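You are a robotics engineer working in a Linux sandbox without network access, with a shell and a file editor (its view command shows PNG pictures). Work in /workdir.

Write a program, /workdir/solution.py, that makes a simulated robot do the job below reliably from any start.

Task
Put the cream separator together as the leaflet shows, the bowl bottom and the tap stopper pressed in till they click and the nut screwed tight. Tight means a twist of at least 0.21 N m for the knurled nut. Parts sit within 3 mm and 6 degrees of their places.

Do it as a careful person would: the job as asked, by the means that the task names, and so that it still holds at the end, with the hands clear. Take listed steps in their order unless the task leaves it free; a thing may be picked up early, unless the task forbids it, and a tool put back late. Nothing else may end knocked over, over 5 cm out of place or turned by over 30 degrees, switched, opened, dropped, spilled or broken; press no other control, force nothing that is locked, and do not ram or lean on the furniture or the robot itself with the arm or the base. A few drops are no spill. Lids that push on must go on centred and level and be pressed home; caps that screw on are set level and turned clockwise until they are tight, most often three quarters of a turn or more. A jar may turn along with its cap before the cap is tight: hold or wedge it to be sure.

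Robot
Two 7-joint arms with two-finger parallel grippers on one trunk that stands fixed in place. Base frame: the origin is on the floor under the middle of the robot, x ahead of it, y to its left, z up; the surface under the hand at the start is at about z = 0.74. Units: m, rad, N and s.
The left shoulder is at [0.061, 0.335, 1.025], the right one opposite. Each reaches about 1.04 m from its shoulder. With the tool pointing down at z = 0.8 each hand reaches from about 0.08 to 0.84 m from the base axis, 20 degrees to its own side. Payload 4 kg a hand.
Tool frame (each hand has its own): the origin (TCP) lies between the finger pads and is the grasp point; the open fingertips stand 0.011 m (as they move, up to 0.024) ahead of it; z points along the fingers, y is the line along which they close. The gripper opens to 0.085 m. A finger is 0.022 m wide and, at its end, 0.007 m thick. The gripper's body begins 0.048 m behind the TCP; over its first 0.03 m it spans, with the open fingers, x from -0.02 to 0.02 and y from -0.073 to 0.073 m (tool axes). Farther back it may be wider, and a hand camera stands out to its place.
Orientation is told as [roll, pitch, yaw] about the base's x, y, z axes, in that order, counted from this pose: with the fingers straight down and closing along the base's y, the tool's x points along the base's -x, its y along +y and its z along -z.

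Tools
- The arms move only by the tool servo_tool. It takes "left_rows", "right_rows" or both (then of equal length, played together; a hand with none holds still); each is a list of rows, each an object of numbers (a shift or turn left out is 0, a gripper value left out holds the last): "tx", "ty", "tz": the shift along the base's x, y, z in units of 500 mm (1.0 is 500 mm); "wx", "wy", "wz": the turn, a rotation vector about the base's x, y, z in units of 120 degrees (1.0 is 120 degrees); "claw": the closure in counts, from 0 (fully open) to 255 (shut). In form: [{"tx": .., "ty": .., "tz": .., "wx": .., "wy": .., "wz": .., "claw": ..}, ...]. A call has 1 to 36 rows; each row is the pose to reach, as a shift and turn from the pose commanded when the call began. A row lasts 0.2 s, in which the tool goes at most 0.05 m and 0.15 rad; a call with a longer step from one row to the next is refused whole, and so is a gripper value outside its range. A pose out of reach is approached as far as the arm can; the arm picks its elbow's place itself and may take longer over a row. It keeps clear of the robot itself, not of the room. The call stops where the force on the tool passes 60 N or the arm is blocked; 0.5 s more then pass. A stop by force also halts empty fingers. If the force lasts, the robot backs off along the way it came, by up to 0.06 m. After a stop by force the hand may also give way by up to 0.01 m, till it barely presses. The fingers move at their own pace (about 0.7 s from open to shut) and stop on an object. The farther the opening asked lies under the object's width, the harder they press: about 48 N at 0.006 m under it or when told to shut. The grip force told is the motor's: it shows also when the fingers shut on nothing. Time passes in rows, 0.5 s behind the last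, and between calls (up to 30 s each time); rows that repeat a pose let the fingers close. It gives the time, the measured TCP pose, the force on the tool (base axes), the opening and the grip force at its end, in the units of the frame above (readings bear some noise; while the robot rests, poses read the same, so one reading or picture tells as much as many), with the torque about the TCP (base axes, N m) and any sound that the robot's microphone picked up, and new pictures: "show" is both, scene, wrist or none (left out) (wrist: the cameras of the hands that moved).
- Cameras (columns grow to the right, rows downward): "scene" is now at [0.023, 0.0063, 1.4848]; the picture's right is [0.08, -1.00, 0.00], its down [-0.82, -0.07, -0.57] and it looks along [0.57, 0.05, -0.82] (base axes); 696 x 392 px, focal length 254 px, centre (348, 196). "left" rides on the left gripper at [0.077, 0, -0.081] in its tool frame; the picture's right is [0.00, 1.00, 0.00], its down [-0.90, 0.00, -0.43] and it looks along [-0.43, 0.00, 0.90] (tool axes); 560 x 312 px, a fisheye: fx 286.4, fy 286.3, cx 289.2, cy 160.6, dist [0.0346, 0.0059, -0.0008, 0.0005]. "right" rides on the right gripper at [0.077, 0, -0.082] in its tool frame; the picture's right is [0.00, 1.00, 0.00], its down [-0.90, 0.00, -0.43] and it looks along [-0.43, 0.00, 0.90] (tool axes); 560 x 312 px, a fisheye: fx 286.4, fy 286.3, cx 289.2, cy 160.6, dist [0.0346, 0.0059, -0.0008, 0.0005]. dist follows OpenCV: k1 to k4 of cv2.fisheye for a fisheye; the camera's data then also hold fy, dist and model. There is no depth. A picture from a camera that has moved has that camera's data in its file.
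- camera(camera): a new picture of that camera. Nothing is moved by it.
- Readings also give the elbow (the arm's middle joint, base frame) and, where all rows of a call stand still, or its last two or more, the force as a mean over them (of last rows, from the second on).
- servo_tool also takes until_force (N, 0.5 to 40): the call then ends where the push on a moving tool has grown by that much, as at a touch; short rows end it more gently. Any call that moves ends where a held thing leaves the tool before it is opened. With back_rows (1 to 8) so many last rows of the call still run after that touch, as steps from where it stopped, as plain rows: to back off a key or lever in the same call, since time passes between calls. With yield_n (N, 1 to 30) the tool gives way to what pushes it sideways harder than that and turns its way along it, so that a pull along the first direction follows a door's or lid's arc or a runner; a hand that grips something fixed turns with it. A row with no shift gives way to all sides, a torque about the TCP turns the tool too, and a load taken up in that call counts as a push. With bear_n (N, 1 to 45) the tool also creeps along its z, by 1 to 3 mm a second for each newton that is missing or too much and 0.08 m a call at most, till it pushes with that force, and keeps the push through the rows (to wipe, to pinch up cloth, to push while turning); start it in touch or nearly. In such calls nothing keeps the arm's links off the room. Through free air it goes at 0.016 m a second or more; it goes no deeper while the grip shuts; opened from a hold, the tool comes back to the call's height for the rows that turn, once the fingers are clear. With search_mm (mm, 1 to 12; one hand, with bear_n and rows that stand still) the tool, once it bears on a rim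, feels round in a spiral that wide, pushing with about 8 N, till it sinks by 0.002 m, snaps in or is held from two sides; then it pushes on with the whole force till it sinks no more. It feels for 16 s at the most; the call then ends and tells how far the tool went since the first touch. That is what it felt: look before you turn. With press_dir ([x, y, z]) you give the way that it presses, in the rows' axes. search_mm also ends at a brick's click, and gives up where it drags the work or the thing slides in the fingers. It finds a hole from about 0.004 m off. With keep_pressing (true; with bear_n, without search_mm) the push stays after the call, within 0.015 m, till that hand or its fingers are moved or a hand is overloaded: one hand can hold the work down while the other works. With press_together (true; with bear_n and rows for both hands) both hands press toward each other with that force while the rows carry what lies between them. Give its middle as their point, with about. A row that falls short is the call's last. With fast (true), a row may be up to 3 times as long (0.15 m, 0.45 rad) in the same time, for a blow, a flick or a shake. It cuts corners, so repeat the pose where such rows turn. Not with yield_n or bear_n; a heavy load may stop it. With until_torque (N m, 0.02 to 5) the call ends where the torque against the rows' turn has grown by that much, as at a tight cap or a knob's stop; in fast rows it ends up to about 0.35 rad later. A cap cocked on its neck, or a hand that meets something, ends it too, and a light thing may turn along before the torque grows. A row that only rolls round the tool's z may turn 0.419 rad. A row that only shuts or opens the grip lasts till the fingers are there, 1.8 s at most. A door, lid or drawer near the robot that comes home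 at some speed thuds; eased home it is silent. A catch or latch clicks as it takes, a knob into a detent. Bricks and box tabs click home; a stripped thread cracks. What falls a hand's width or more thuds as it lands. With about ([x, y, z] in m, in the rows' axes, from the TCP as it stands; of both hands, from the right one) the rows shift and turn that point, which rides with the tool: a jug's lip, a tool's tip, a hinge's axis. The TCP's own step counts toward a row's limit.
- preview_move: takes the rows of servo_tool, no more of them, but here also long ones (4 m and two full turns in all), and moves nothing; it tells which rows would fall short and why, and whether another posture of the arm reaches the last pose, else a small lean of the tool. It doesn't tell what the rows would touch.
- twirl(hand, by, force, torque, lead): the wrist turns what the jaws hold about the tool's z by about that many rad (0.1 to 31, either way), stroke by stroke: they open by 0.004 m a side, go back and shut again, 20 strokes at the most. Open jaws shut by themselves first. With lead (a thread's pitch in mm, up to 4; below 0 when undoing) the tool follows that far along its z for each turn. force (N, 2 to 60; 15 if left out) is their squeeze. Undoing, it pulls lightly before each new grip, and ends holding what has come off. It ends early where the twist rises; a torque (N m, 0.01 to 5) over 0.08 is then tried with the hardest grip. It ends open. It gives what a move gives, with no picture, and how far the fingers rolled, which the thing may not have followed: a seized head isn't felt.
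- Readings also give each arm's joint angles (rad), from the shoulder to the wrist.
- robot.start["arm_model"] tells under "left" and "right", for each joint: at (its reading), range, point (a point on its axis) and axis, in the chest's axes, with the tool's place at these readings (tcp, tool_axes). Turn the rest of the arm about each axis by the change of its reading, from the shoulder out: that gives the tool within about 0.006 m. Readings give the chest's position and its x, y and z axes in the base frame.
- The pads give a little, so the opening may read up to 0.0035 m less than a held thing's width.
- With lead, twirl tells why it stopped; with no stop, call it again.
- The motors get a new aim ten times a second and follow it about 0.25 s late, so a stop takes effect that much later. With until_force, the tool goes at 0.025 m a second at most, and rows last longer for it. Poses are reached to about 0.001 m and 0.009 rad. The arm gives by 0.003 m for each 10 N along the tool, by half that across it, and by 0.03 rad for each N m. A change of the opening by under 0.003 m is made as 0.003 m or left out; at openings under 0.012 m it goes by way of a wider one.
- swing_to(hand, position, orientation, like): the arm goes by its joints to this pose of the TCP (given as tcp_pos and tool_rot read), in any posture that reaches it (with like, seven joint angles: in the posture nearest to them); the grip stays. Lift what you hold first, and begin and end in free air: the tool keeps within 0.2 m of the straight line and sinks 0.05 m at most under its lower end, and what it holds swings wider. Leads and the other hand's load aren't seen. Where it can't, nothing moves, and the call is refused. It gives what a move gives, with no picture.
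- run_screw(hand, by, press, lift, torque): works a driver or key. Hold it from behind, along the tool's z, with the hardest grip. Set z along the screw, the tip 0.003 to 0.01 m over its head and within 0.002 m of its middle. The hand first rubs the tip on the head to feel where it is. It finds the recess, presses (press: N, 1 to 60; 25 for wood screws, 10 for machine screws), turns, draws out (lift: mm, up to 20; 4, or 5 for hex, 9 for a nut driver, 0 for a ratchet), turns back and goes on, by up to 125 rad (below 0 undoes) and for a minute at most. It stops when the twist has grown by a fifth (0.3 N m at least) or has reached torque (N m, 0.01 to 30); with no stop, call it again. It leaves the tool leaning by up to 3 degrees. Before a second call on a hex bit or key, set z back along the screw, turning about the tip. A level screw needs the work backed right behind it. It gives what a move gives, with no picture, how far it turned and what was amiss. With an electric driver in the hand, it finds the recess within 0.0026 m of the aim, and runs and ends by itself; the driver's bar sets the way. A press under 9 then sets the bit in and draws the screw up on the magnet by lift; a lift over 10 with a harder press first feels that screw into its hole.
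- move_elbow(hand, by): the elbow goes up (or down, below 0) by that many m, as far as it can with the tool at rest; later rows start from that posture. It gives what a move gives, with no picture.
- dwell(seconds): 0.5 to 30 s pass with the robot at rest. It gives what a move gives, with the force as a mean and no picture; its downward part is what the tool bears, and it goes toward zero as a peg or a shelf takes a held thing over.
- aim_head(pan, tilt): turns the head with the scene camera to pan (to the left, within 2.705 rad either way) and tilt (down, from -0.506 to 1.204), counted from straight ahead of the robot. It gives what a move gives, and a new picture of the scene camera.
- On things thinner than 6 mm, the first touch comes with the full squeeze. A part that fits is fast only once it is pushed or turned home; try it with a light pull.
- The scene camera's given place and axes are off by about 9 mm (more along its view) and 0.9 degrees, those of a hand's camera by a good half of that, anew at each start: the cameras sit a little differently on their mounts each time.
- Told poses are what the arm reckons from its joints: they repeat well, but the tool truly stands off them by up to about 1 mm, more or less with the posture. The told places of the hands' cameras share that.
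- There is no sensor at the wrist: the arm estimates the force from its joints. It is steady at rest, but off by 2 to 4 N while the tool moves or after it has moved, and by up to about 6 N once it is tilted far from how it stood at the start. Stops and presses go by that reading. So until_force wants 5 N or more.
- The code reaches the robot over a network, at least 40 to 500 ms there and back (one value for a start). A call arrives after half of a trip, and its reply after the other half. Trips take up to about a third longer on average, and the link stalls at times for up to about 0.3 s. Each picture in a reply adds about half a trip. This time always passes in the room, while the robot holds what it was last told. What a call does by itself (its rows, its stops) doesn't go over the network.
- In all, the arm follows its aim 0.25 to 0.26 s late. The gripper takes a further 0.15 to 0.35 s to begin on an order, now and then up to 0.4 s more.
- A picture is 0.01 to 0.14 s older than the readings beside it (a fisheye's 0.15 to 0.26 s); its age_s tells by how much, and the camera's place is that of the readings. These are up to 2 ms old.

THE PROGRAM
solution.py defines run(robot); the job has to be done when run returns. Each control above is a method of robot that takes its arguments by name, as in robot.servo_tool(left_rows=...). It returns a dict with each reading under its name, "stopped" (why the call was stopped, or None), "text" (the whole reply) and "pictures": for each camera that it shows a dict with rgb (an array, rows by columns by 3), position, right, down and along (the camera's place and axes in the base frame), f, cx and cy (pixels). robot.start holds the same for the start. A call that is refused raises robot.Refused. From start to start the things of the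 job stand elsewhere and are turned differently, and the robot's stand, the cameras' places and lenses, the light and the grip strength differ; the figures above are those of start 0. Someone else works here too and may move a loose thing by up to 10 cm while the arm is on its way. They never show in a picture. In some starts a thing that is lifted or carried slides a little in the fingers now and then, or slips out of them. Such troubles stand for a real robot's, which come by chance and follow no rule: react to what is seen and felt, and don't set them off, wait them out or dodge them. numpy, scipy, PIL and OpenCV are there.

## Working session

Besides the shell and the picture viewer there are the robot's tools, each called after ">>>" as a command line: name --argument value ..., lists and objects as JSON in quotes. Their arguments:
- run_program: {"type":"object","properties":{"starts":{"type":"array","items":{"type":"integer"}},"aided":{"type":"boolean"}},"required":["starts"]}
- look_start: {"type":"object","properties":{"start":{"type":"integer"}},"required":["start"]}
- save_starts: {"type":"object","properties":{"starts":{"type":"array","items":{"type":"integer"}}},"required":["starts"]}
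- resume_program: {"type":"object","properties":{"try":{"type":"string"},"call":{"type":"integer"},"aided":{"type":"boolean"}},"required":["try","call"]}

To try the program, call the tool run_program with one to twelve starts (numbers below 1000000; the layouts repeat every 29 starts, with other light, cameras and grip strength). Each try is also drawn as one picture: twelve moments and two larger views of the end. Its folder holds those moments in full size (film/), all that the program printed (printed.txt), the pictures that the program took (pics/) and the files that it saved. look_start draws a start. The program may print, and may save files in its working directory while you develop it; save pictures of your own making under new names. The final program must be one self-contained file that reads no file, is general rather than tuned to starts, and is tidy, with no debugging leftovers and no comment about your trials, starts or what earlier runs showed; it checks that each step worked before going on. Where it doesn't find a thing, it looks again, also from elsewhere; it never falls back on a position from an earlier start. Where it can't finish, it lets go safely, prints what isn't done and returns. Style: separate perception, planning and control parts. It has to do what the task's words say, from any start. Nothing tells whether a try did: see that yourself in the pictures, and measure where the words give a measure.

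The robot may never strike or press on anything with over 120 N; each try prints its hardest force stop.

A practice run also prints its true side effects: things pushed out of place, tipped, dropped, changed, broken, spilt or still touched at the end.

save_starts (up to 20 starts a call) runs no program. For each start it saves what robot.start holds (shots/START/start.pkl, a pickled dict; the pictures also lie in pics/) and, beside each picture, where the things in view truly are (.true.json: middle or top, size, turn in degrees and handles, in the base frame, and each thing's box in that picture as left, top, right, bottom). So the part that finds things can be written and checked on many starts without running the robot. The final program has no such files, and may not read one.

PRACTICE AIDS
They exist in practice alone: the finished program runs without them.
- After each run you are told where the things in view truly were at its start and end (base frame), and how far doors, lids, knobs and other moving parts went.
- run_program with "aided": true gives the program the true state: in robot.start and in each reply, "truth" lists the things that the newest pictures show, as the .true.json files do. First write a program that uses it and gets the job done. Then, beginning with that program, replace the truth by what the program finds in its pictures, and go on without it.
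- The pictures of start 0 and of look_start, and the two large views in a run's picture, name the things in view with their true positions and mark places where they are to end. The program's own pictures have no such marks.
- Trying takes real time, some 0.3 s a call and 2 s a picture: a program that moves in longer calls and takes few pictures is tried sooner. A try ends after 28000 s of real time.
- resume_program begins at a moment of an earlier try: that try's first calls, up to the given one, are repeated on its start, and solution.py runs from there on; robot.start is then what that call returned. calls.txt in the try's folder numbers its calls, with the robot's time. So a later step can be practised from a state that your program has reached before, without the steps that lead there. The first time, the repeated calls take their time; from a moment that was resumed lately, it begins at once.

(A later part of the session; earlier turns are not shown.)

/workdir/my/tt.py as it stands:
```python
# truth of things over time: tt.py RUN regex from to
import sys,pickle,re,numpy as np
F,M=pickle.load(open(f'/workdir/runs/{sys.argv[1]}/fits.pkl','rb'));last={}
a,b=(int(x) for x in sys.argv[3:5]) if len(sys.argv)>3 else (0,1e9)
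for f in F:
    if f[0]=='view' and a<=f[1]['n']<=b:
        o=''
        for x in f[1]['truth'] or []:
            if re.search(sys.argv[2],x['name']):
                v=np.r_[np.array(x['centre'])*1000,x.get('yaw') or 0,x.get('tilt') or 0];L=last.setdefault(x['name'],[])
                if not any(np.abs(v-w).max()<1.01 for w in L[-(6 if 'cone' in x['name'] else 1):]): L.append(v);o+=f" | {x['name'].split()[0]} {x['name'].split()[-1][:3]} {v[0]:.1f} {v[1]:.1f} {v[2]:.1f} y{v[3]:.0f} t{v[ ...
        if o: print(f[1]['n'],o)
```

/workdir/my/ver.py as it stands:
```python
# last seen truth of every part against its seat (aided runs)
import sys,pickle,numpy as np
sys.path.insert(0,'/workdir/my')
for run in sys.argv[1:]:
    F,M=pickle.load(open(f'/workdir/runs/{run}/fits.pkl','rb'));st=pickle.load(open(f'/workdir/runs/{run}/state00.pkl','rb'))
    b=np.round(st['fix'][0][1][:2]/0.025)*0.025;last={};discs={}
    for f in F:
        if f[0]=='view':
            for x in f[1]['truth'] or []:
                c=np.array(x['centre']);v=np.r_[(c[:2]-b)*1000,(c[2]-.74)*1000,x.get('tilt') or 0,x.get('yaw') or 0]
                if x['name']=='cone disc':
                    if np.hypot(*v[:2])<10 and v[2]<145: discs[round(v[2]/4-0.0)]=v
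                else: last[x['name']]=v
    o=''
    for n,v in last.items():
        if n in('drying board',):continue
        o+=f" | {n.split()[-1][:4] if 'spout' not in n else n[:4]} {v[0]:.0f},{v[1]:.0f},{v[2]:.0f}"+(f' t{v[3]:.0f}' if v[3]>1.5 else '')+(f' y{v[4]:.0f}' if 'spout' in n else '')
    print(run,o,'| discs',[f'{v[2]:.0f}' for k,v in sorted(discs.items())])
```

```bash
cd /workdir && export OMP_NUM_THREADS=1 && python my/ver.py 029_start{2031,2032,2034,2037,2042,2043,2044,2045,2046,2047,2048,2049} | cut -c10-; for r in runs/02[079]_start*; do r=${r#runs/}; echo "$r $(python my/lg.py $r | grep '^17@' | sed -e 's/ |yaw.*//' -e 's/ yaw -\?0.0//g' | cut -c1-420)"; done
```

```text
2031  | ring 0,0,105 | dist 1,0,131 | disc 0,0,149 | hood 1,0,138 | skim 0,35,125 y-90 | crea -21,8,170 y-90 | cham 0,1,201 | tank 0,0,260 | floa 0,0,204 | bott 0,0,137 | discs ['119', '123', '127', '131', '135', '139']
2032  | ring 0,-1,105 | dist 0,0,131 | disc 0,0,149 | hood 0,0,138 | skim 1,35,125 y-91 | crea -21,7,170 y-91 | cham 0,0,201 | tank 0,0,260 | floa 0,0,204 | bott 0,0,137 | discs ['119', '123', '127', '131', '135', '139']
2034  | ring 0,0,105 | dist 0,0,131 | disc 0,1,149 | hood 0,1,138 | skim 0,35,125 y-90 | crea -20,8,170 y-90 | cham 1,1,201 | tank 0,1,260 | floa 0,1,204 | bott 0,0,137 | discs ['119', '123', '127', '131', '135', '139']
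2037  | ring -0,0,105 | dist -0,0,131 | disc -0,0,149 | hood -0,0,138 | skim -0,35,125 y-90 | crea -20,7,170 y-91 | cham 1,1,201 | tank -0,0,260 | floa -0,0,204 | bott -0,0,137 | discs ['119', '123', '127', '131', '135', '139']
2042  | ring 0,0,105 | dist 0,0,131 | disc 0,0,149 | hood -1,0,138 | skim 1,34,125 y-90 | crea -21,8,170 y-89 | cham 0,0,201 | tank 0,0,260 | floa 0,0,204 | bott 0,0,137 | discs ['119', '123', '127', '131', '135', '139']
2043  | ring -0,0,105 | dist -0,0,131 | disc -0,0,149 | hood -0,-1,138 | skim -0,35,125 y-90 | crea -20,7,170 y-89 | cham 1,-1,201 | tank -0,0,260 | floa -1,0,204 | bott -0,0,137 | discs ['119', '123', '127', '131', '135', '139']
2044  | ring -1,0,105 | dist 0,0,131 | disc 1,1,149 | hood 1,0,138 | skim 0,35,125 y-90 | crea -22,8,170 y-90 | cham -1,0,201 | tank -2,1,260 | floa 0,0,204 | bott 0,0,137 | nut 0,0,175 | discs ['119', '123', '127', '131', '135', '139']
2045  | ring 0,0,105 | dist 0,-1,131 | disc 0,-1,149 | hood 0,0,138 | skim 0,35,125 y-90 | crea -21,7,170 y-90 | cham 0,1,201 | tank 0,0,260 | floa -1,0,204 | bott 0,0,137 | discs ['119', '123', '127', '131', '135', '139']
2046  | ring -0,0,105 | dist -0,0,131 | disc -0,0,149 | hood -0,-1,138 | skim -0,34,125 y-89 | crea -20,7,170 y-90 | cham 2,1,201 | tank 1,0,260 | floa -0,0,204 | bott -0,0,137 | discs ['119', '123', '127', '131', '135', '139']
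2047  | ring -0,0,105 | dist -1,0,131 | disc -0,0,149 | hood -0,0,138 | skim -0,35,125 y-91 | crea -22,8,170 y-89 | cham -1,2,201 | tank -2,3,260 | floa -2,2,204 | bott -0,0,137 | discs ['119', '123', '127', '131', '135', '139']
2048  | ring 0,-1,105 | dist 0,0,131 | disc -1,0,149 | hood -1,0,138 | skim 0,34,125 y-89 | crea -21,8,170 y-90 | cham 1,-1,201 | tank 0,0,260 | floa 0,0,204 | bott 0,0,137 | discs ['119', '123', '127', '131', '135', '139']
2049  | ring -0,-1,105 | dist -0,0,131 | disc -0,0,149 | hood -0,0,138 | skim -0,34,125 y-89 | crea -20,7,170 y-89 | cham -0,-1,201 | tank -0,-1,260 | floa -0,0,204 | bott -0,0,137 | discs ['119', '123', '127', '131', '135', '139']
020_start15 17@587 PrT c1.6 l-66 h0.60 h0.61 |rests 1.8 |[ 0.4 -0.9 1.9] t0.7 s0.71 |pressed 20: 0.1 True |[ 0.9 -0. -0.7] t0.1 s0.83 |[ 0.3 0. -0. ] t0.6 yaw -0.3 s0.71 |[ 0.1 0.1 -0.1] t0.7 yaw 0.7 s0.69 |[-3.1 -3.7 2.1] t1.1 s0.54 |[ 4.6 -0.1 2.5] t1.1 s0.58 |Step 15: the float chamber has been shifted.@642 |ASIDE tap stopper 0s@642 PlF c1.7 l40 h0.64 <656 left> |Step 15: the tap stopper slipped out of the fingers.@657 |[-1.3
020_start16 17@701 PrF c0.5 l-90 PrF c0.5 l-90 h0.61 h0.66 |rests -0.4 PrT c3.9 l66 h0.68 h0.65 |rests 2.1 |[ 0.3 -0.3 0.7] t0.1 s0.77 |pressed 20: 0.2 True |[ 0.3 0.3 -0.4] t0.3 s0.76 |[-0.1 -0.6 0.1] t0.4 yaw 0.2 s0.60 |[-0.2 0.3 -0. ] t0.3 yaw 0.5 s0.11 |[-0.1 0.4 0. ] t0.5 yaw 0.3 s0.69 |[ 4.1 -0.5 2.1] t0.8 s0.60 |[ 4.1 -0.5 2.1] t0.8 s0.60 |Step 15: the float chamber has been shifted.@797 |ASIDE tap stopper 0s@797 PlF c1.8
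020_start20 17@513 PlF c3.6 l-110 PlF c3.6 l-110 h0.55 h0.55 |rests -0.8 PlT c3.9 l-66 h0.59 h0.53 |rests 2.2 |[0.4 0.6 2. ] t0.5 s0.67 |pressed 20: -0.1 True |[-0. -0.2 -0.4] t0.3 s0.76 |[ 0.1 -1.1 0.2] t0.9 yaw -0.1 s0.58 |[ 0.8 -0.4 0.1] t0.6 yaw 1.1 s0.37 |[ 0.8 -0.7 0.2] t1.0 yaw 0.4 s0.75 |[ 0.9 -3.8 2.7] t0.3 s0.44 |[ 0.9 -3.8 2.7] t0.3 s0.44 |Step 15: the float chamber has been shifted.@612 |ASIDE tap stopper 0s@612 PlF 
020_start21 17@614 PrT c2.5 l66 h0.74 h0.69 |rests 1.2 |[ 0.8 -0.9 -0.1] t0.2 s0.80 |[ 0.8 -0.8 -0.9] t0.1 s0.82 |[ 0.5 -0.1 -0.4] t1.4 yaw 3.0 s0.67 |[ 0.3 0.2 -0.2] t1.4 yaw 2.3 s0.72 |[ 0.7 -3.7 3.3] t0.3 s0.62 |[ 0.7 -0.9 3. ] t1.4 s0.54 |Step 15: the float chamber has been shifted.@669 |ASIDE tap stopper 0s@669 PlF c1.7 l40 <681 left> |Step 15: the tap stopper slipped out of the fingers.@682 |[-0.2 -0.3 3.4] t0.7 s0.47 |[ 4
020_start22 17@521 PrF c1.7 l105 PrF c1.7 l105 h0.66 h0.72 |rests -1.5 PrT c1.8 l-66 h0.69 h0.59 |rests 1.6 |[-0.1 -0.8 1. ] t0.5 s0.77 |pressed 20: 0.9 False |pressed 32: -0.1 True |[ 0.6 0. -0.6] t0.2 s0.80 |[ 0.3 -0.1 -0.1] t0.4 yaw -0.6 s0.70 |[-0.5 0.4 -0.1] t0.4 yaw -0.5 s0.43 |[3.1 4.5 1.6] t1.3 s0.69 |[ 0.2 -0.4 2.8] t1.2 s0.65 |Step 15: the float chamber has been shifted.@618 |ASIDE tap stopper 0s@618 PlF c1.6 l50 h0.63
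020_start23 17@510 PrF c9.6 l110 PrF c9.6 l110 h0.36 h0.35 |rests -4.7 PlT c4.6 l-66 h0.64 h0.55SLID |rests 0.9 |[0.7 0.4 1.5] t0.7 s0.69 |pressed 20: 1.0 True |[ 0.1 0.1 -0.6] t0.7 s0.85 |[ 0.1 -0.3 0.1] t0.3 yaw -0.6 s0.71 |[ 0.2 0.1 -0. ] t0.4 yaw 2.7 s0.72 |[ 5.3 -0.7 2.1] t0.9 s0.55 |[ 5.7 -0.6 2.1] t1.5 s0.60 |Step 15: the float chamber has been shifted.@605 |ASIDE tap stopper 0s@605 PlF c1.7 l40 h0.67 <619 left> |Step 15:
020_start24 17@580 PrT c2.1 l-66 h0.42 <598 left> |Step 18: the tap stopper slipped out of the fingers.@599 |[ 0.4 -0.6 0.1] t0.5 yaw 1.6 s0.49 |[-0.1 -0.  0.2] t0.3 yaw -0.9 s0.47 |[2.9 4.7 1.8] t0.7 s0.71 |[1.5 3.4 2.7] t1.6 s0.72 |Step 15: the float chamber has been shifted.@629 |ASIDE milk tank 0s@629 PlF c0.2 l6 h0.44 h0.45 |rests 0.7 |ASIDE milk float 0s@663 PlF c0.5 l10 h0.61 h0.52 |rests 2.5 |[ 0.9 1.4 -1. ] t0.7 s0.75 |
020_start3 17@523 PrT c2.4 l-66 h0.74 h0.61 |rests 0.8 |[0.1 0.7 0.5] t0.4 s0.67 |pressed 20: 2.1 False |pressed 32: 1.2 True |[ 0.2 0.2 -0.3] t0.2 s0.84 |[-0.5 -0.5 -0.1] t0.7 yaw -10.8 s0.56 |[-0.8 -0.1 -0.3] t0.4 yaw -11.1 s0.64 |Step 13: the skim milk spout has been shifted.@579 |ASIDE tap stopper 0s@579 PlF c1.6 l40 h0.60 <593 left> |Step 13: the tap stopper slipped out of the fingers.@594 |ASIDE milk tank 0s@609 |Step 13:
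027_start10 17@594 PrT c2.1 l58 h0.48 h0.57 |rests 1.6 |[-0.3 -0.3 1.2] t0.2 s0.69 |pressed 20: -0.5 True |[-0.6 0.1 0.1] t0.3 s0.69
027_start11 17@581 PrT c3.9 l-66 h0.70 h0.62 |rests 1.4 |[-0.2 -0.1 1.4] t0.6 s0.71 |pressed 20: -0.3 True |[ 0.2 -0.4 -0.3] t0.4 s0.76
027_start25 17@581 PrT c2.9 l-66 h0.67 h0.53 |rests 1.7 |[-0.  0.1 2. ] t0.3 s0.70 |pressed 20: 0.4 False |pressed 32: -0.4 True |[ 0.4 0. -0.7] t0.1 s0.75
027_start26 17@590 PrF c2.3 l-90 PrF c2.3 l-90 h0.41 h0.40 |rests 5.6 PrT c3.2 l66 h0.79 h0.74 |rests 2.1 |[-0. -0.4 -0.4] t0.3 s0.82 |pressed 20: 2.4 True |[ 0.2 -0. -1. ] t0.4 s0.77
027_start27 17@574 PrF c2.6 l-90 PrF c2.6 l-90 h0.57 h0.69 |rests -2.2 PrT c2.7 l-66 h0.71 h0.59 |rests 1.9 |[-0.8 -1.5 1.2] t1.1 s0.74 |pressed 20: 0.6 False |pressed 32: -0.3 True |[-0.2 -0. -0.8] t0.2 s0.79
027_start28 17@548 PrT c2.0 l58 h0.70 h0.66 |rests 2.2 |[-0.3 -0.4 -0.2] t0.4 s0.60 |pressed 20: 2.5 True |[ 0.3 0.1 -0.7] t0.3 s0.81
027_start6 17@589 PrF c2.3 l90 PrF c2.3 l90 h0.65 h0.65 |rests 0.2 PlT c2.8 l-66 h0.53 h0.32 |rests 2.6 |[ 0.5 -0.4 1.5] t0.7 s0.63 |pressed 20: 1.0 False |pressed 32: 0.1 True |[ 0.1 -0.1 -0. ] t0.1 s0.72
027_start9 17@635 PrT c2.7 l-66 h0.63 h0.53SLID |rests 15.7 |rests 14.2 |Step 18: the tap stopper caught on its way down.@661 h0.42 |rests 14.6 |rests 12.7 |Step 18: the tap stopper caught on its way down.@669 h0.48 |rests 3.3 |[-1.4 -1.7 1.4] t0.2 s0.65 PlT c1.9 l58 h0.72 h0.70 |rests 1.6 |[ 0.2 -1.  0.5] t0.3 s0.78 |pressed 20: 2.1 False |pressed 32: 1.1 True |[-0.9 -0.7 0.1] t0.6 s0.79
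029_start2031 17@580 PrF c2.1 l-105 PrF c2.1 l-105 h0.74 h0.74 |rests -0.9 PrT c3.1 l-66 h0.66 h0.54 |rests 1.8 |[-0.3 -0.4 1.7] t0.2 s0.75 |pressed 20: 0.8 True |[ 0.1 0.4 -0.6] t0.0 s0.85
029_start2032 17@591 PrT c1.9 l-58 h0.75 h0.73 |rests 1.6 |[-0.1 -0.6 1.6] t0.6 s0.76 |[ 0.5 -0.4 -0.5] t0.2 s0.73
029_start2034 17@591 PrF c3.6 l-105 PrF c3.6 l-105 h0.73SLID h0.71 |rests -1.8 PlT c1.7 l58 h0.75 h0.66 |rests 1.9 |[-0.2 0.6 0.1] t0.0 s0.78 |pressed 20: 2.6 False |pressed 32: 1.6 True |[ 0.5 0.5 -1.2] t0.4 s0.83
029_start2037 17@581 PrT c1.9 l58 h0.68 h0.64 |rests 1.5 |[-0.6 -0.5 0. ] t0.4 s0.81 |pressed 20: 1.4 True |[-0.9 -0.3 -0.3] t0.6 s0.83
029_start2042 17@683 PrF c1.5 l-105 PrF c1.5 l-105 h0.69 h0.66 |rests 0.7 PrT c2.9 l-66 h0.71 h0.57 |rests 1.8 |[-0.8 0.4 1.7] t0.3 s0.71 |pressed 20: 0.2 True |[-0.4 -0.2 -1.6] t0.5 s0.78
029_start2043 17@542 PrF c3.0 l-90 PrF c3.0 l-90 h0.50 h0.62 |rests -1.7 PrT c2.9 l-66 h0.75 h0.63 |rests 1.1 |[-0.3 -0.8 1.5] t0.8 s0.75 |pressed 20: -1.1 True |[-0.3 0.1 -0.9] t0.5 s0.74
029_start2044 17@650 PrT c1.9 l58 h0.57 h0.66SLID |rests 14.9 |rests 13.6 |Step 18: the tap stopper caught on its way down.@675 h0.67SLID |rests -0.2 |[0.8 0.4 0.2] t1.4 s0.78 |pressed 20: 1.7 True |[-0.8 0.4 -0.9] t0.6 s0.85
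029_start2045 17@614 PrT c1.6 l-66 h0.61 h0.60 |rests 1.4 |[0.4 0.1 1.6] t0.4 s0.70 |pressed 20: 1.0 False |pressed 32: -0.1 True |[ 1.1 -0.2 -0.8] t0.6 s0.77
029_start2046 17@582 PrF c0.5 l-90 PrF c0.5 l-90 h0.68 h0.70 |rests 0.4 PrT c3.9 l66 h0.77 h0.74 |rests 1.3 |[ 0.6 0. -0.8] t0.2 s0.79 |pressed 20: 1.5 True |[ 0.6 0.2 -0.2] t0.4 s0.82
029_start2047 17@607 PrT c2.1 l66 h0.77 h0.54 |rests 18.3 |rests 1.9 |[-1.3 2.4 0.7] t0.7 s0.79 |[-1.4 2.4 0.7] t0.6 s0.78 |Step 18: the tap stopper is not fast.@646 |[-1.2 0.9 0.8] t1.3 s0.74 |pressed 20: 1.0 True |[ 0.8 1.6 -0.8] t1.6 s0.83
029_start2048 17@539 PrF c4.6 l-90 PrF c4.6 l-90 h0.52 h0.61 |rests -1.5 PlT c1.7 l58 h0.71 h0.67 |rests 1.4 |[ 0.1 -0.3 -0.7] t0.2 s0.82 |pressed 20: 2.4 True |[ 1.2 -1.5 -1.3] t0.9 s0.82
029_start2049 17@582 PrT c3.1 l-66 h0.67 h0.55 |rests 0.9 |[-0.5 0.2 1.9] t0.5 s0.70 |pressed 20: -0.2 True |[-0.1 -0.3 -0.7] t0.1 s0.79
```

```bash
cd /workdir && python my/lg.py 029_start2047 612 676; python my/tt.py 029_start2047 'stopper|tank|chamber' 600 676; echo; python my/lg.py 029_start2044 660 690; python my/tt.py 029_start2044 'stopper|tank|chamber' 650 705
```

```text
613 t1295 r17 p[457.3 -521.2 911.2] F[-1.5 -0.9 -0.9] g85.3
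  rest tap stopper True s0.87 p[404.7 -535.2 746.5] d[-0.3 -0.1 1.1] t85.7
  plan tap stopper right finalTrue c2.1 lean66 tilt20/66 drop0 h96 0s
616 t1298 r6 p[480.8 -526.9 868. ] F[-0.1 -0.5 1.9] g40.0
617 t1301 r7 {until_force: 16.0} p[507.5 -534.  818.1] F[0.9 -0.1 3.1] g40.0
  rest tap stopper True s0.86 p[404.7 -535.3 746.4] d[0. -0.1 -0. ] t85.8
620 t1305 r4 {until_force: 10.0} p[507.5 -534.  773.2] F[2.2 -0.4 3. ] g40.0
621 t1307 r1 p[507.4 -534.  773.2] F[2.2 -0.3 3. ] g25.7
622 t1310 r3 {until_force: 18.0} p[507.6 -533.6 818.4] F[2.1 1.2 -2.6] g25.7
  held tap stopper s0.77 d[-0. -0. 0.] r[0.1 0.1 -0.1]
625 t1320 r36 p[581.  -68.7 1145.2] F[3.  0.6 -1.5] g25.1
626 t1321 r3 p[579.8 -68.5 1096. ] F[2.  3. -0.1] g25.1
  held tap stopper s0.54 d[-0.1 -0.1 -0.1] r[0. -0.2 0. ]
629 t1324 r1 p[579.8 -68.5 1096. ] F[2.  3.3 -1.2] g25.1
630 t1325 r6 {until_force: 8.0} p[579.6 -68.7 1086.4] F[2.2 2.7 -2.2] g25.1 STOP r4 force
##  tap stopper: rests 18.3 mm over its place
631 t1344 r3 {bear_n: 8.0, search_mm: 4} p[576.2 -60. 1070.1] F[0.8 -3.7 6.2] g25.7 the right tool went since the first touch: [-0.0024, 0.0036, -0.0018]
632 t1345 r2 {until_force: 8.0} p[576.4 -59.9 1069.8] F[0.9 -5.2 13.5] g25.7
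##  tap stopper: rests 1.9 mm over its place
633 t1346 r1 p[576.4 -59.8 1069.9] F[1.8 -3.6 5.2] g25.7
634 t1347 r1 p[576.3 -59.9 1069.6] F[1.4 0.1 -2. ] g40.3
635 t1349 r3 p[575.7 -57.9 1111.7] F[1.7 -0.5 -4.7] g40.3
638 t1354 r12 p[570.5 -46. 1134.6] F[0.6 0.5 -0.3] g84.9
##  tap stopper: seen at [-1.3 2.4 0.7] tilt 0.7 yaw -0.0 score 0.79
641 t1359 r13 p[557.3 -80.3 1129.3] F[1.4 2.9 -0.2] g85.3
644 t1366 r19 p[568.8 -60.3 1133.5] F[0.8 -0.7 -1.3] g85.3
645 t1367 r6 p[572.4 -54.4 1133.8] F[0.4 -1.1 1.2] g85.3
##  tap stopper: seen at [-1.4 2.4 0.7] tilt 0.6 yaw -0.0 score 0.78
## Step 18: the tap stopper is not fast.
648 t1375 r19 p[546.9 -66.1 1130.3] F[1.2 0.5 1. ] g85.3
652 t1382 r17 p[569.5 -45.9 1134.7] F[0.3 -0.7 -0.9] g85.3
  found tap stopper True s0.82 c[574.8 -47.8 1016.3] t2
655 t1389 r17 p[544.  -64.7 1129.7] F[1.8 0.2 0.4] g85.3
658 t1394 r17 p[575.1 -53.1 1135. ] F[-0.9 0.1 -0.1] g85.3
##  tap stopper: seen at [-1.2 0.9 0.8] tilt 1.3 yaw -0.0 score 0.74
661 t1401 r17 p[573.8 -45.6 1134.5] F[0.1 -0.5 1.2] g85.3
662 t1403 r1 p[573.9 -45.7 1134.3] F[0.1 -0.3 1.2] g0.0
663 t1406 r12 {until_force: 8.0} p[573.  -45.4 1095.2] F[-1.5 -1.3 0. ] g0.0 STOP r12 force
664 t1408 r8 {bear_n: 20} p[573.1 -45.8 1094. ] F[0.1 -0.2 19.2] g0.0 heard: snap
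##  pressed 20: 1.0 True
665 t1410 r3 p[575.4 -46.8 1123. ] F[0.2 0.5 -0.4] g0.0
666 t1411 r1 p[542.9 -66.9 1133.7] F[0.8 -1.9 -2.2] g67.6
669 t1416 r17 p[568.6 -45.9 1138.7] F[0.3 0.2 0.7] g84.9
##  tap stopper: seen at [0.8 1.6 -0.8] tilt 1.6 yaw -0.0 score 0.83
672 t1423 r19 p[520.3  53.8 1075. ] F[0.5 0.7 0.6] g84.9
673 t1426 r11 p[498.5 86.6 998. ] F[0.7 1.3 0.9] g84.9
##  skim milk spout: seen at yaw -0.8 score 0.81
##  cream spout: seen at yaw 0.7 score 0.68
== step 18 after call 675
676 t1433 r20 p[469.8 -500.6 1139.7] F[0.9 2.7 -1.9] g84.9
## The separator is assembled.
== step 18 after call 676

601  | float cha 575.0 -50.0 941.0 y143 t0 | milk tan 575.0 -50.0 1000.0 y68 t0
637  | float cha 574.0 -48.0 941.0 y143 t0 | milk tan 573.0 -47.0 1000.0 y68 t0

660 t1288 r16 {until_force: 16.0} p[611.6 -386.8 824.9] F[-2.  0.9 0.6] g40.0
  rest tap stopper True s0.72 p[612.4 -486.5 746.4] d[-0.1 -0.2 0.1] t79.0
663 t1292 r4 {until_force: 10.0} p[611.9 -386.9 779.1] F[-0.3 1.2 0.6] g40.0
664 t1294 r1 p[611.7 -386.9 780.3] F[-0.6 0.6 2.3] g25.6
665 t1297 r3 {until_force: 18.0} p[611.3 -387.1 825.2] F[-2.2 1.5 -2.3] g25.6
  held tap stopper s0.57 d[-0. -0.2 0. ] r[0.1 0.1 -0.3]
668 t1306 r36 p[674.8  35.8 1096.3] F[1.5 2.6 5.6] g25.6
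  held tap stopper s0.66 d[-3.1 -0.  3. ] r[1.1 -2. -1.2] SLID
671 t1309 r1 p[674.6  34.6 1100. ] F[1.5 3.2 4.4] g25.6
672 t1311 r6 {until_force: 8.0} p[674.7  34.9 1087.3] F[1.1 1.4 5.9] g25.6 STOP r5 force
##  tap stopper: rests 14.9 mm over its place
673 t1328 r3 {bear_n: 8.0, search_mm: 4} p[671.6  40.1 1086.5] F[0.7 1. 13.1] g25.6 the right tool went since the first touch: [-0.0031, 0.0047, -0.0009]
674 t1329 r4 {until_force: 8.0} p[672.1  41.3 1085.9] F[1. 2.5 5.5] g25.6 STOP r4 force
##  tap stopper: rests 13.6 mm over its place
675 t1331 r2 {until_force: 18.0} p[671.8  41.1 1100.9] F[0.8 3. 4.2] g25.6
## Step 18: the tap stopper caught on its way down.
676 t1332 r1 p[674.5  34.5 1100.2] F[1.4 3.3 5.9] g25.6
  held tap stopper s0.67 d[1.3 0. 0.5] r[0.8 -2.1 -0.4] SLID
679 t1334 r1 p[674.5  33.3 1099.1] F[1.1 2.2 5.2] g25.6
680 t1336 r6 {until_force: 8.0} p[675.1  33.2 1071.3] F[1.4 2.3 12.2] g25.6
##  tap stopper: rests -0.2 mm over its place
681 t1337 r1 p[675.2  33.2 1071.5] F[1.5 2.9 7.7] g25.6
682 t1338 r1 p[675.2  33.2 1071.4] F[1.4 2.7 6.7] g40.4
683 t1340 r3 p[674.6  33.8 1115.9] F[1.8 1.4 4.8] g40.4
686 t1344 r13 p[601.5  49.2 1113. ] F[-1.  1.4 1.7] g85.2
##  tap stopper: seen at [0.8 0.4 0.2] tilt 1.4 yaw -0.0 score 0.78
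689 t1350 r15 p[469.8 -500.2 1139.7] F[-0.5 2.5 1.6] g85.2
690 t1353 swing_to right p[470. -499.6 1140.1] F[-1.7 0.8 1.7] g85.2
650  | float cha 675.0 49.0 941.0 y-53 t0 | milk tan 675.0 50.0 1000.0 y-112 t0
678  | milk tan 673.0 51.0 1000.0 y-112 t0
```

```bash
cd /workdir && cat my/fv.py; cat src/c_camera.py | head -c 15000
```

```text
from dv import *
import json
def fits(run):
    F,M=pickle.load(open(f'/workdir/runs/{run}/fits.pkl','rb'));M={h:Pose(*M[h]) for h in M}
    I={f[1]['n']:f[1] for f in F if f[0]=='view'}
    files=sorted(glob.glob(f'/workdir/runs/{run}/pics/*.png'),key=lambda f:int(f.split('/')[-1].split('_')[0]));files=dict(zip(sorted(I),[f for f in files if not f.split('/')[-1].startswith('000')]))
    def view(n):
        i=I[n];f=files[n]
        v=View({**i['pic'],'rgb':cv2.imread(f)[...,::-1]},Pose(*i['tool']),M[i['hand']],i['gap']);v.name=str(n);v.info=i;v.hand=i['hand'];return v
    return [(f[0],f[1],Thing(f[2][0],SHAPES[f[2][0]],Pose(f[2][1],f[2][2]),f[2][3])) for f in F if f[0] not in('view','plan') and f[2]],view,I
if __name__=='__main__':
    run=sys.argv[1];F,view,I=fits(run);ims=[]
    for a in sys.argv[3:]:
        n=int(a.rstrip('rf'));n=min(I,key=lambda k:abs(k-n-0.6));v=view(n);T=[t for k,ns,t in F if n==ns[-1]]
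        if a[-1]=='f' or not T: ims.append(draw(v,T,1));continue
        t=min(T,key=lambda t:np.linalg.norm(t.centre-v.tool.p))
        ims.append(draw(v,[] if a[-1]=='r' else [t],crop=(t.centre,t.shape.radius*1.15),text=f'{n} {t.name} {t.score:.2f}',size=420))
    mont(ims,'/workdir/my/a.png',int(sys.argv[2]))


# ======================================================================================
# Perception: pictures, and fitting shapes to the edges in them
# ======================================================================================

COLOUR_WINDOWS = {  # hue in degrees, saturation, value
    TEAL: ((148, 205), (0.14, 2), (0.12, 2)),
    WOOD: ((26, 64), (0.2, 0.64), (0.3, 2)),
    RED: ((-20, 17), (0.2, 2), (0.14, 2)),
    ORANGE: ((17, 38), (0.38, 2), (0.35, 2)),
    YELLOW: ((39, 60), (0.35, 2), (0.25, 2)),
    BRASS: ((35, 80), (0.25, 2), (0.12, 2)),
    BLUE: ((208, 245), (0.3, 2), (0.2, 2)),
    WHITE: ((-99, 399), (-1, 0.25), (0.42, 2)),
    STEEL: ((-99, 399), (-1, 0.22), (0.2, 2)),
    BLACK: ((-99, 399), (-1, 2), (-1, 0.27)),
    DARK: ((-99, 399), (-1, 0.35), (-1, 0.46)),
}
DIRECTIONS = 8


class View:
    """One picture of a hand camera, with the tool's pose and the camera's mount on the tool."""

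    def __init__(self, picture, tool, mount, gap):
        self.rgb = np.ascontiguousarray(picture["rgb"]).astype(np.float32)
        self.focal = np.array([picture["f"], picture.get("fy", picture["f"])])
        self.middle = np.array([picture["cx"], picture["cy"]])
        self.distortion = np.array(picture["dist"], float)
        self.size = np.array(self.rgb.shape[1::-1])
        self.tool, self.mount, self.gap = tool, mount, gap

    @property
    def camera(self):
        return self.tool @ self.mount

    def _bend(self, angle):
        k, square = self.distortion, angle * angle
        return 1 + square * (k[0] + square * (k[1] + square * (k[2] + square * k[3])))

    def project(self, points):
        q = self.camera.local(points)
        off_axis = np.hypot(q[..., 0], q[..., 1]) + 1e-12
        angle = np.minimum(np.arctan2(off_axis, q[..., 2]), 1.6)
        return self.middle + self.focal * q[..., :2] * (angle * self._bend(angle) / off_axis)[..., None]

    def slopes(self, points):
        """Pixels of the points, and how they change with each world coordinate (n x 2 x 3)."""
        pixels = self.project(points[:, None] + 1e-5 * np.vstack([np.zeros(3), np.eye(3)]))
        return pixels[:, 0], (pixels[:, 1:] - pixels[:, :1]).transpose(0, 2, 1) / 1e-5

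    def rays(self, pixels):
        q = (np.asarray(pixels, float) - self.middle) / self.focal
        bent = np.linalg.norm(q, axis=-1, keepdims=True) + 1e-12
        angle = bent
        for _ in range(6):
            angle = bent / self._bend(angle)
        return np.concatenate([q / bent * np.sin(angle), np.cos(angle)], -1) @ self.camera.R.T

    def at_height(self, pixels, height):
        eye, rays = self.camera.p, self.rays(pixels)
        return eye + rays * ((height - eye[2]) / np.minimum(rays[..., 2:], -1e-3))

    @cached_property
    def open_mask(self):
        """Pixels that the hand's own fingers do not cover."""
        mask = np.ones(self.size[::-1], np.uint8)
        for solid in finger_pads(self.gap) + finger_links(self.gap):
            outline = cv2.convexHull(self.project(self.tool.place(solid.corners(0.02))).astype(np.float32))
            cv2.fillConvexPoly(mask, np.round(outline).astype(np.int32), 0)
        return cv2.erode(mask, np.ones((7, 7), np.uint8), borderValue=0) > 0

    @cached_property
    def colours(self):
        """How well each pixel fits each colour, from 0 to 1 (colours x rows x columns)."""
        hue, saturation, value = cv2.split(cv2.cvtColor(cv2.GaussianBlur(self.rgb, (0, 0), 0.6) / 255,
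                                                        cv2.COLOR_RGB2HSV))
        channels, soft = (np.where(hue > 300, hue - 360, hue), saturation, value), (8, 0.1, 0.12)
        return np.array([np.prod([np.clip(np.minimum(c - low, high - c) / width + 0.5, 0, 1)
                                  for c, (low, high), width in zip(channels, COLOUR_WINDOWS[colour], soft)], axis=0)
                         for colour in range(len(COLOUR_WINDOWS))], np.float16)

    @cached_property
    def edge_maps(self):
        """How near each pixel is to an edge of each direction, from 0 to 1."""
        smooth = cv2.GaussianBlur(self.rgb, (0, 0), 0.7)
        gx, gy = (cv2.Sobel(smooth, cv2.CV_32F, *order, scale=1 / 8) for order in ((1, 0), (0, 1)))
        cos, sin = (gx * gx - gy * gy).sum(2), 2 * (gx * gy).sum(2)
        energy = np.hypot(cos, sin) + 1e-6
        strength = energy / (energy + 0.6 * (smooth.mean(2) + 30))
        maps = []
        for angle in np.arange(DIRECTIONS) * 2 * np.pi / DIRECTIONS:
            agreement = np.clip((cos * np.cos(angle) + sin * np.sin(angle)) / energy * 1.6 - 0.6, 0, 1)
            maps.append(cv2.GaussianBlur(cv2.dilate((strength * agreement).astype(np.float32), None), (0, 0), 0.8))
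        return np.array(maps, np.float16)

    def masked(self, hidden):
        """The same view with some more pixels counted as covered."""
        view = copy.copy(self)
        view.colours, view.edge_maps, view.open_mask = self.colours, self.edge_maps, self.open_mask & ~hidden
        return view

    def index(self, pixels):
        """Row and column of the nearest pixels; what lies outside goes to the border."""
        column, row = np.moveaxis(np.clip(np.round(pixels), 0, self.size - 1).astype(np.intp), -1, 0)
        return row, column

    def shows(self, pixels):
        return self.open_mask[self.index(pixels)]

    def sample(self, pixels):
        pixels = pixels.astype(np.float32)
        return cv2.remap(self.rgb, pixels[..., 0], pixels[..., 1], cv2.INTER_LINEAR, borderMode=cv2.BORDER_REPLICATE)


@dataclass
class Matches:
    """Edge points of a shape, each with the way to the picture's nearest edge."""

    points: np.ndarray
    slope: np.ndarray
    miss: np.ndarray
    strength: np.ndarray
    weight: np.ndarray

    def rows(self, about):
        """How the miss shrinks with a shift and a turn of the shape."""
        return np.c_[self.slope, np.cross(self.points - about, self.slope)]

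    def trust(self, reach):
        return self.weight * self.strength / (1 + (self.miss / max(0.6, reach / 3)) ** 2)


def match_edges(view, thing, reach, others=(), by_colour=False, behind_fingers=True):
    """Looks across each visible edge of the thing, up to `reach` pixels, for an edge in the picture.

    By colour, only a step from the thing's own colour to another counts: coarse, but hard to mistake.
    """
    eye, pose = view.camera.p, thing.pose
    points, tangents, out, weight, colour = thing.shape.edges(pose.local(eye))
    points, tangents, out = pose.place(points), tangents @ pose.R.T, out @ pose.R.T
    pixels, slopes = view.slopes(points)
    keep = view.shows(pixels) if behind_fingers else np.all((pixels > 3) & (pixels < view.size - 4), axis=1)
    if by_colour:
        keep &= weight == 1
    keep &= ~hidden_by(others, points, eye)
    if not keep.any():
        return Matches(np.zeros((0, 3)), np.zeros((0, 3)), *np.zeros((3, 0)))
    points, pixels, slopes, weight = points[keep], pixels[keep], slopes[keep], weight[keep]
    along = np.einsum("nij,nj->ni", slopes, tangents[keep])
    weight = weight * np.clip(np.linalg.norm(along, axis=1) * thing.shape.spacing / 3, 0, 1)
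    along = unit(along)
    across = np.c_[along[:, 1], -along[:, 0]]
    across *= np.where(np.einsum("ni,nij,nj->n", across, slopes, out[keep]) < 0, -1, 1)[:, None]
    offsets = np.arange(-reach - 1, reach + 1.01, 0.5)
    line = pixels[:, None] + offsets[:, None] * across[:, None]
    if by_colour:
        inside, outside = (sum(view.colours[(colour[keep, None], *view.index(line + k * side * across[:, None]))]
                               .astype(np.float32) for k in (0.7, 1.7, 2.7)) / 3 for side in (-1, 1))
        contrast = 40 * np.maximum(inside - outside, 0)[:, 1:-1] ** 2
    else:
        profile = sum(view.sample(line + k * along[:, None]) for k in (-1.2, 0, 1.2)) / 3
        brightness = profile.mean((1, 2))[:, None]
        contrast = np.linalg.norm(profile[:, 2:] - profile[:, :-2], axis=2) * np.sqrt(130 / (brightness + 30))
    left, middle, right = contrast[:, :-2], contrast[:, 1:-1], contrast[:, 2:]
    offsets = offsets[2:-2]
    strength = middle ** 2 / (middle ** 2 + 14 ** 2)
    merit = (middle >= left) * (middle >= right) * strength * middle ** 0.3 * np.exp(-(offsets / reach) ** 2)
    row, best = np.arange(len(points)), merit.argmax(1)
    left, middle, right = left[row, best], middle[row, best], right[row, best]
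    miss = offsets[best] + 0.25 * np.clip((right - left) / (2 * middle - left - right + 1e-6), -1, 1)
    return Matches(points, np.einsum("ni,nij->nj", across, slopes), miss,
                   strength[row, best] * (merit[row, best] > 0), weight)


def stiffness(shift, twist, axes=np.eye(3), pivot=np.zeros(3)):
    """Information matrix of a pose that is known to these deviations along and about the axes.

    The shift is that of a pivot, which is given from the shape's centre.
    """
    matrix, lever = np.zeros((6, 6)), np.eye(6)
    for block, deviation in ((slice(0, 3), shift), (slice(3, 6), twist)):
        matrix[block, block] = axes @ np.diag(np.broadcast_to(deviation, 3) ** -2.0) @ axes.T
    lever[:3, 3:] = np.cross(pivot, np.eye(3))
    return lever.T @ matrix @ lever


def nudged(pose, step, about):
    return pose.turned(turn(step[3:]), about).shifted(step[:3])


def offset_of(pose, reference, point):
    """The shift (of a point of the shape) and the turn that lead from the reference to the pose."""
    return np.r_[pose.place(point) - reference.place(point), rotvec_of(pose.R @ reference.R.T)]


EDGE_NOISE = 1.5
SIZE_DOUBT = 0.008


def fit(thing, views, prior, reaches=(6, 4, 3, 2, 2), others=(), anchor=None, by_colour=False):
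    """Moves the thing so that its edges lie on those in the views, held back by the prior.

    Its size is left in some doubt, so that a slightly wrong outline does not tell the distance.
    """
    anchor, centre = anchor or thing.pose, thing.shape.centre
    thing = thing.at(thing.pose)
    for reach in reaches:
        about = thing.centre
        matrix = block_diag(prior, SIZE_DOUBT ** -2)
        vector = np.r_[-prior @ offset_of(thing.pose, anchor, centre), 0]
        for view in views:
            matches = match_edges(view, thing, reach, others, by_colour)
            rows = np.c_[matches.rows(about), (matches.slope * (matches.points - about)).sum(1)]
            trust = matches.trust(reach) / EDGE_NOISE ** 2
            matrix += rows.T @ (rows * trust[:, None])
            vector += rows.T @ (trust * matches.miss)
        thing.pose = nudged(thing.pose, np.linalg.solve(matrix, vector)[:6], about)
    return thing


def edge_support(thing, views, others=()):
    """How many of the thing's edge points the views bear out, and how many are visible."""
    found = total = 0.0
    for view in views:
        matches = match_edges(view, thing, 2.5, others)
        found += (matches.weight * matches.strength * np.exp(-(matches.miss / 1.5) ** 2)).sum()
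        total += matches.weight.sum()
    return found, total


def calibrate(mount, views, things, priors, finger_views, reaches=(24, 16, 12, 9, 7, 5, 5, 3, 2, 2, 2)):
    """Adjusts a camera's mount, in place, along with the things that its views show.

    The fingers tie the camera to the tool; things seen from several sides do the rest.
    """
    anchors, told = [thing.pose for thing in things], Pose(mount.p, mount.R)
    blocks = [slice(6 * k, 6 * k + 6) for k in range(1 + len(things) + len(views))]
    wobble = np.zeros((len(views), 6))
    for reach in reaches:
        matrix, vector = np.zeros((blocks[-1].stop,) * 2), np.zeros(blocks[-1].stop)

        def hold(block, information, offset):
            matrix[block, block] += information
            vector[block] -= information @ offset

        def mount_rows(view, matches):
            return -matches.rows(view.camera.p) @ np.kron(np.eye(2), view.tool.R)

        def add(rows, matches, scale=1.0):
            trust = scale * matches.trust(reach) / EDGE_NOISE ** 2
            matrix[:] += rows.T @ (rows * trust[:, None])
            vector[:] += rows.T @ (trust * matches.miss)

        hold(blocks[0], stiffness(5 * MM, 0.01), offset_of(mount, told, np.zeros(3)))
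        for block, thing, prior, anchor in zip(blocks[1:], things, priors, anchors):
            hold(block, prior, offset_of(thing.pose, anchor, thing.shape.centre))
        for view in finger_views:
            fingers = Thing("fingers", Shape(finger_pads(view.gap), plain=finger_links(view.gap)), view.tool)
            fingers.shape.spacing = 1.5 * MM
            matches = match_edges(view, fingers, reach, by_colour=reach > 4, behind_fingers=False)
            rows = np.zeros((len(matches.miss), len(vector)))
            rows[:, blocks[0]] = mount_rows(view, matches)
            add(rows, matches, 0.15 / len(finger_views))
        for k, view in enumerate(views):
            own = blocks[1 + len(things) + k]
            hold(own, stiffness(0.3 * MM, 0.001), wobble[k])
            told_tool, view.tool = view.tool, nudged(view.tool, wobble[k], view.tool.p)
            for block, thing in zip(blocks[1:], things):
                matches = match_edges(view, thing, reach, [t for t in things if t is not thing], reach > 4)
                rows = np.zeros((len(matches.miss), len(vector)))
                rows[:, blocks[0]] = mount_rows(view, matches)
                rows[:, block] = matches.rows(thing.centre)
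                rows[:, own] = -matches.rows(view.tool.p)
                add(rows, matches)
            view.tool = told_tool
        step = np.linalg.solve(matrix, vector).reshape(-1, 6)
        moved = nudged(mount, step[0], mount.p)
        mount.p, mount.R = moved.p, moved.R
        for thing, change in zip(things, step[1:]):
            thing.pose = nudged(thing.pose, change, thing.centre)
        wobble += step[1 + len(things):]
        for view in (*views, *finger_views):
            vars(view).pop("open_mask", None)
    return wobble
```

```bash
cd /workdir/my && export OMP_NUM_THREADS=1 && python fv.py 029_start2047 3 624 628 628r && cp a.png b.png && python fv.py 027_start9 3 652 656 656r && cp a.png c.png && python fv.py 029_start2044 3 667 670 678 && python -c "
import cv2,numpy as np
cv2.imwrite('a.png',np.vstack([cv2.imread(f) for f in('b.png','c.png','a.png')]))"
```

```text
(no output)
```

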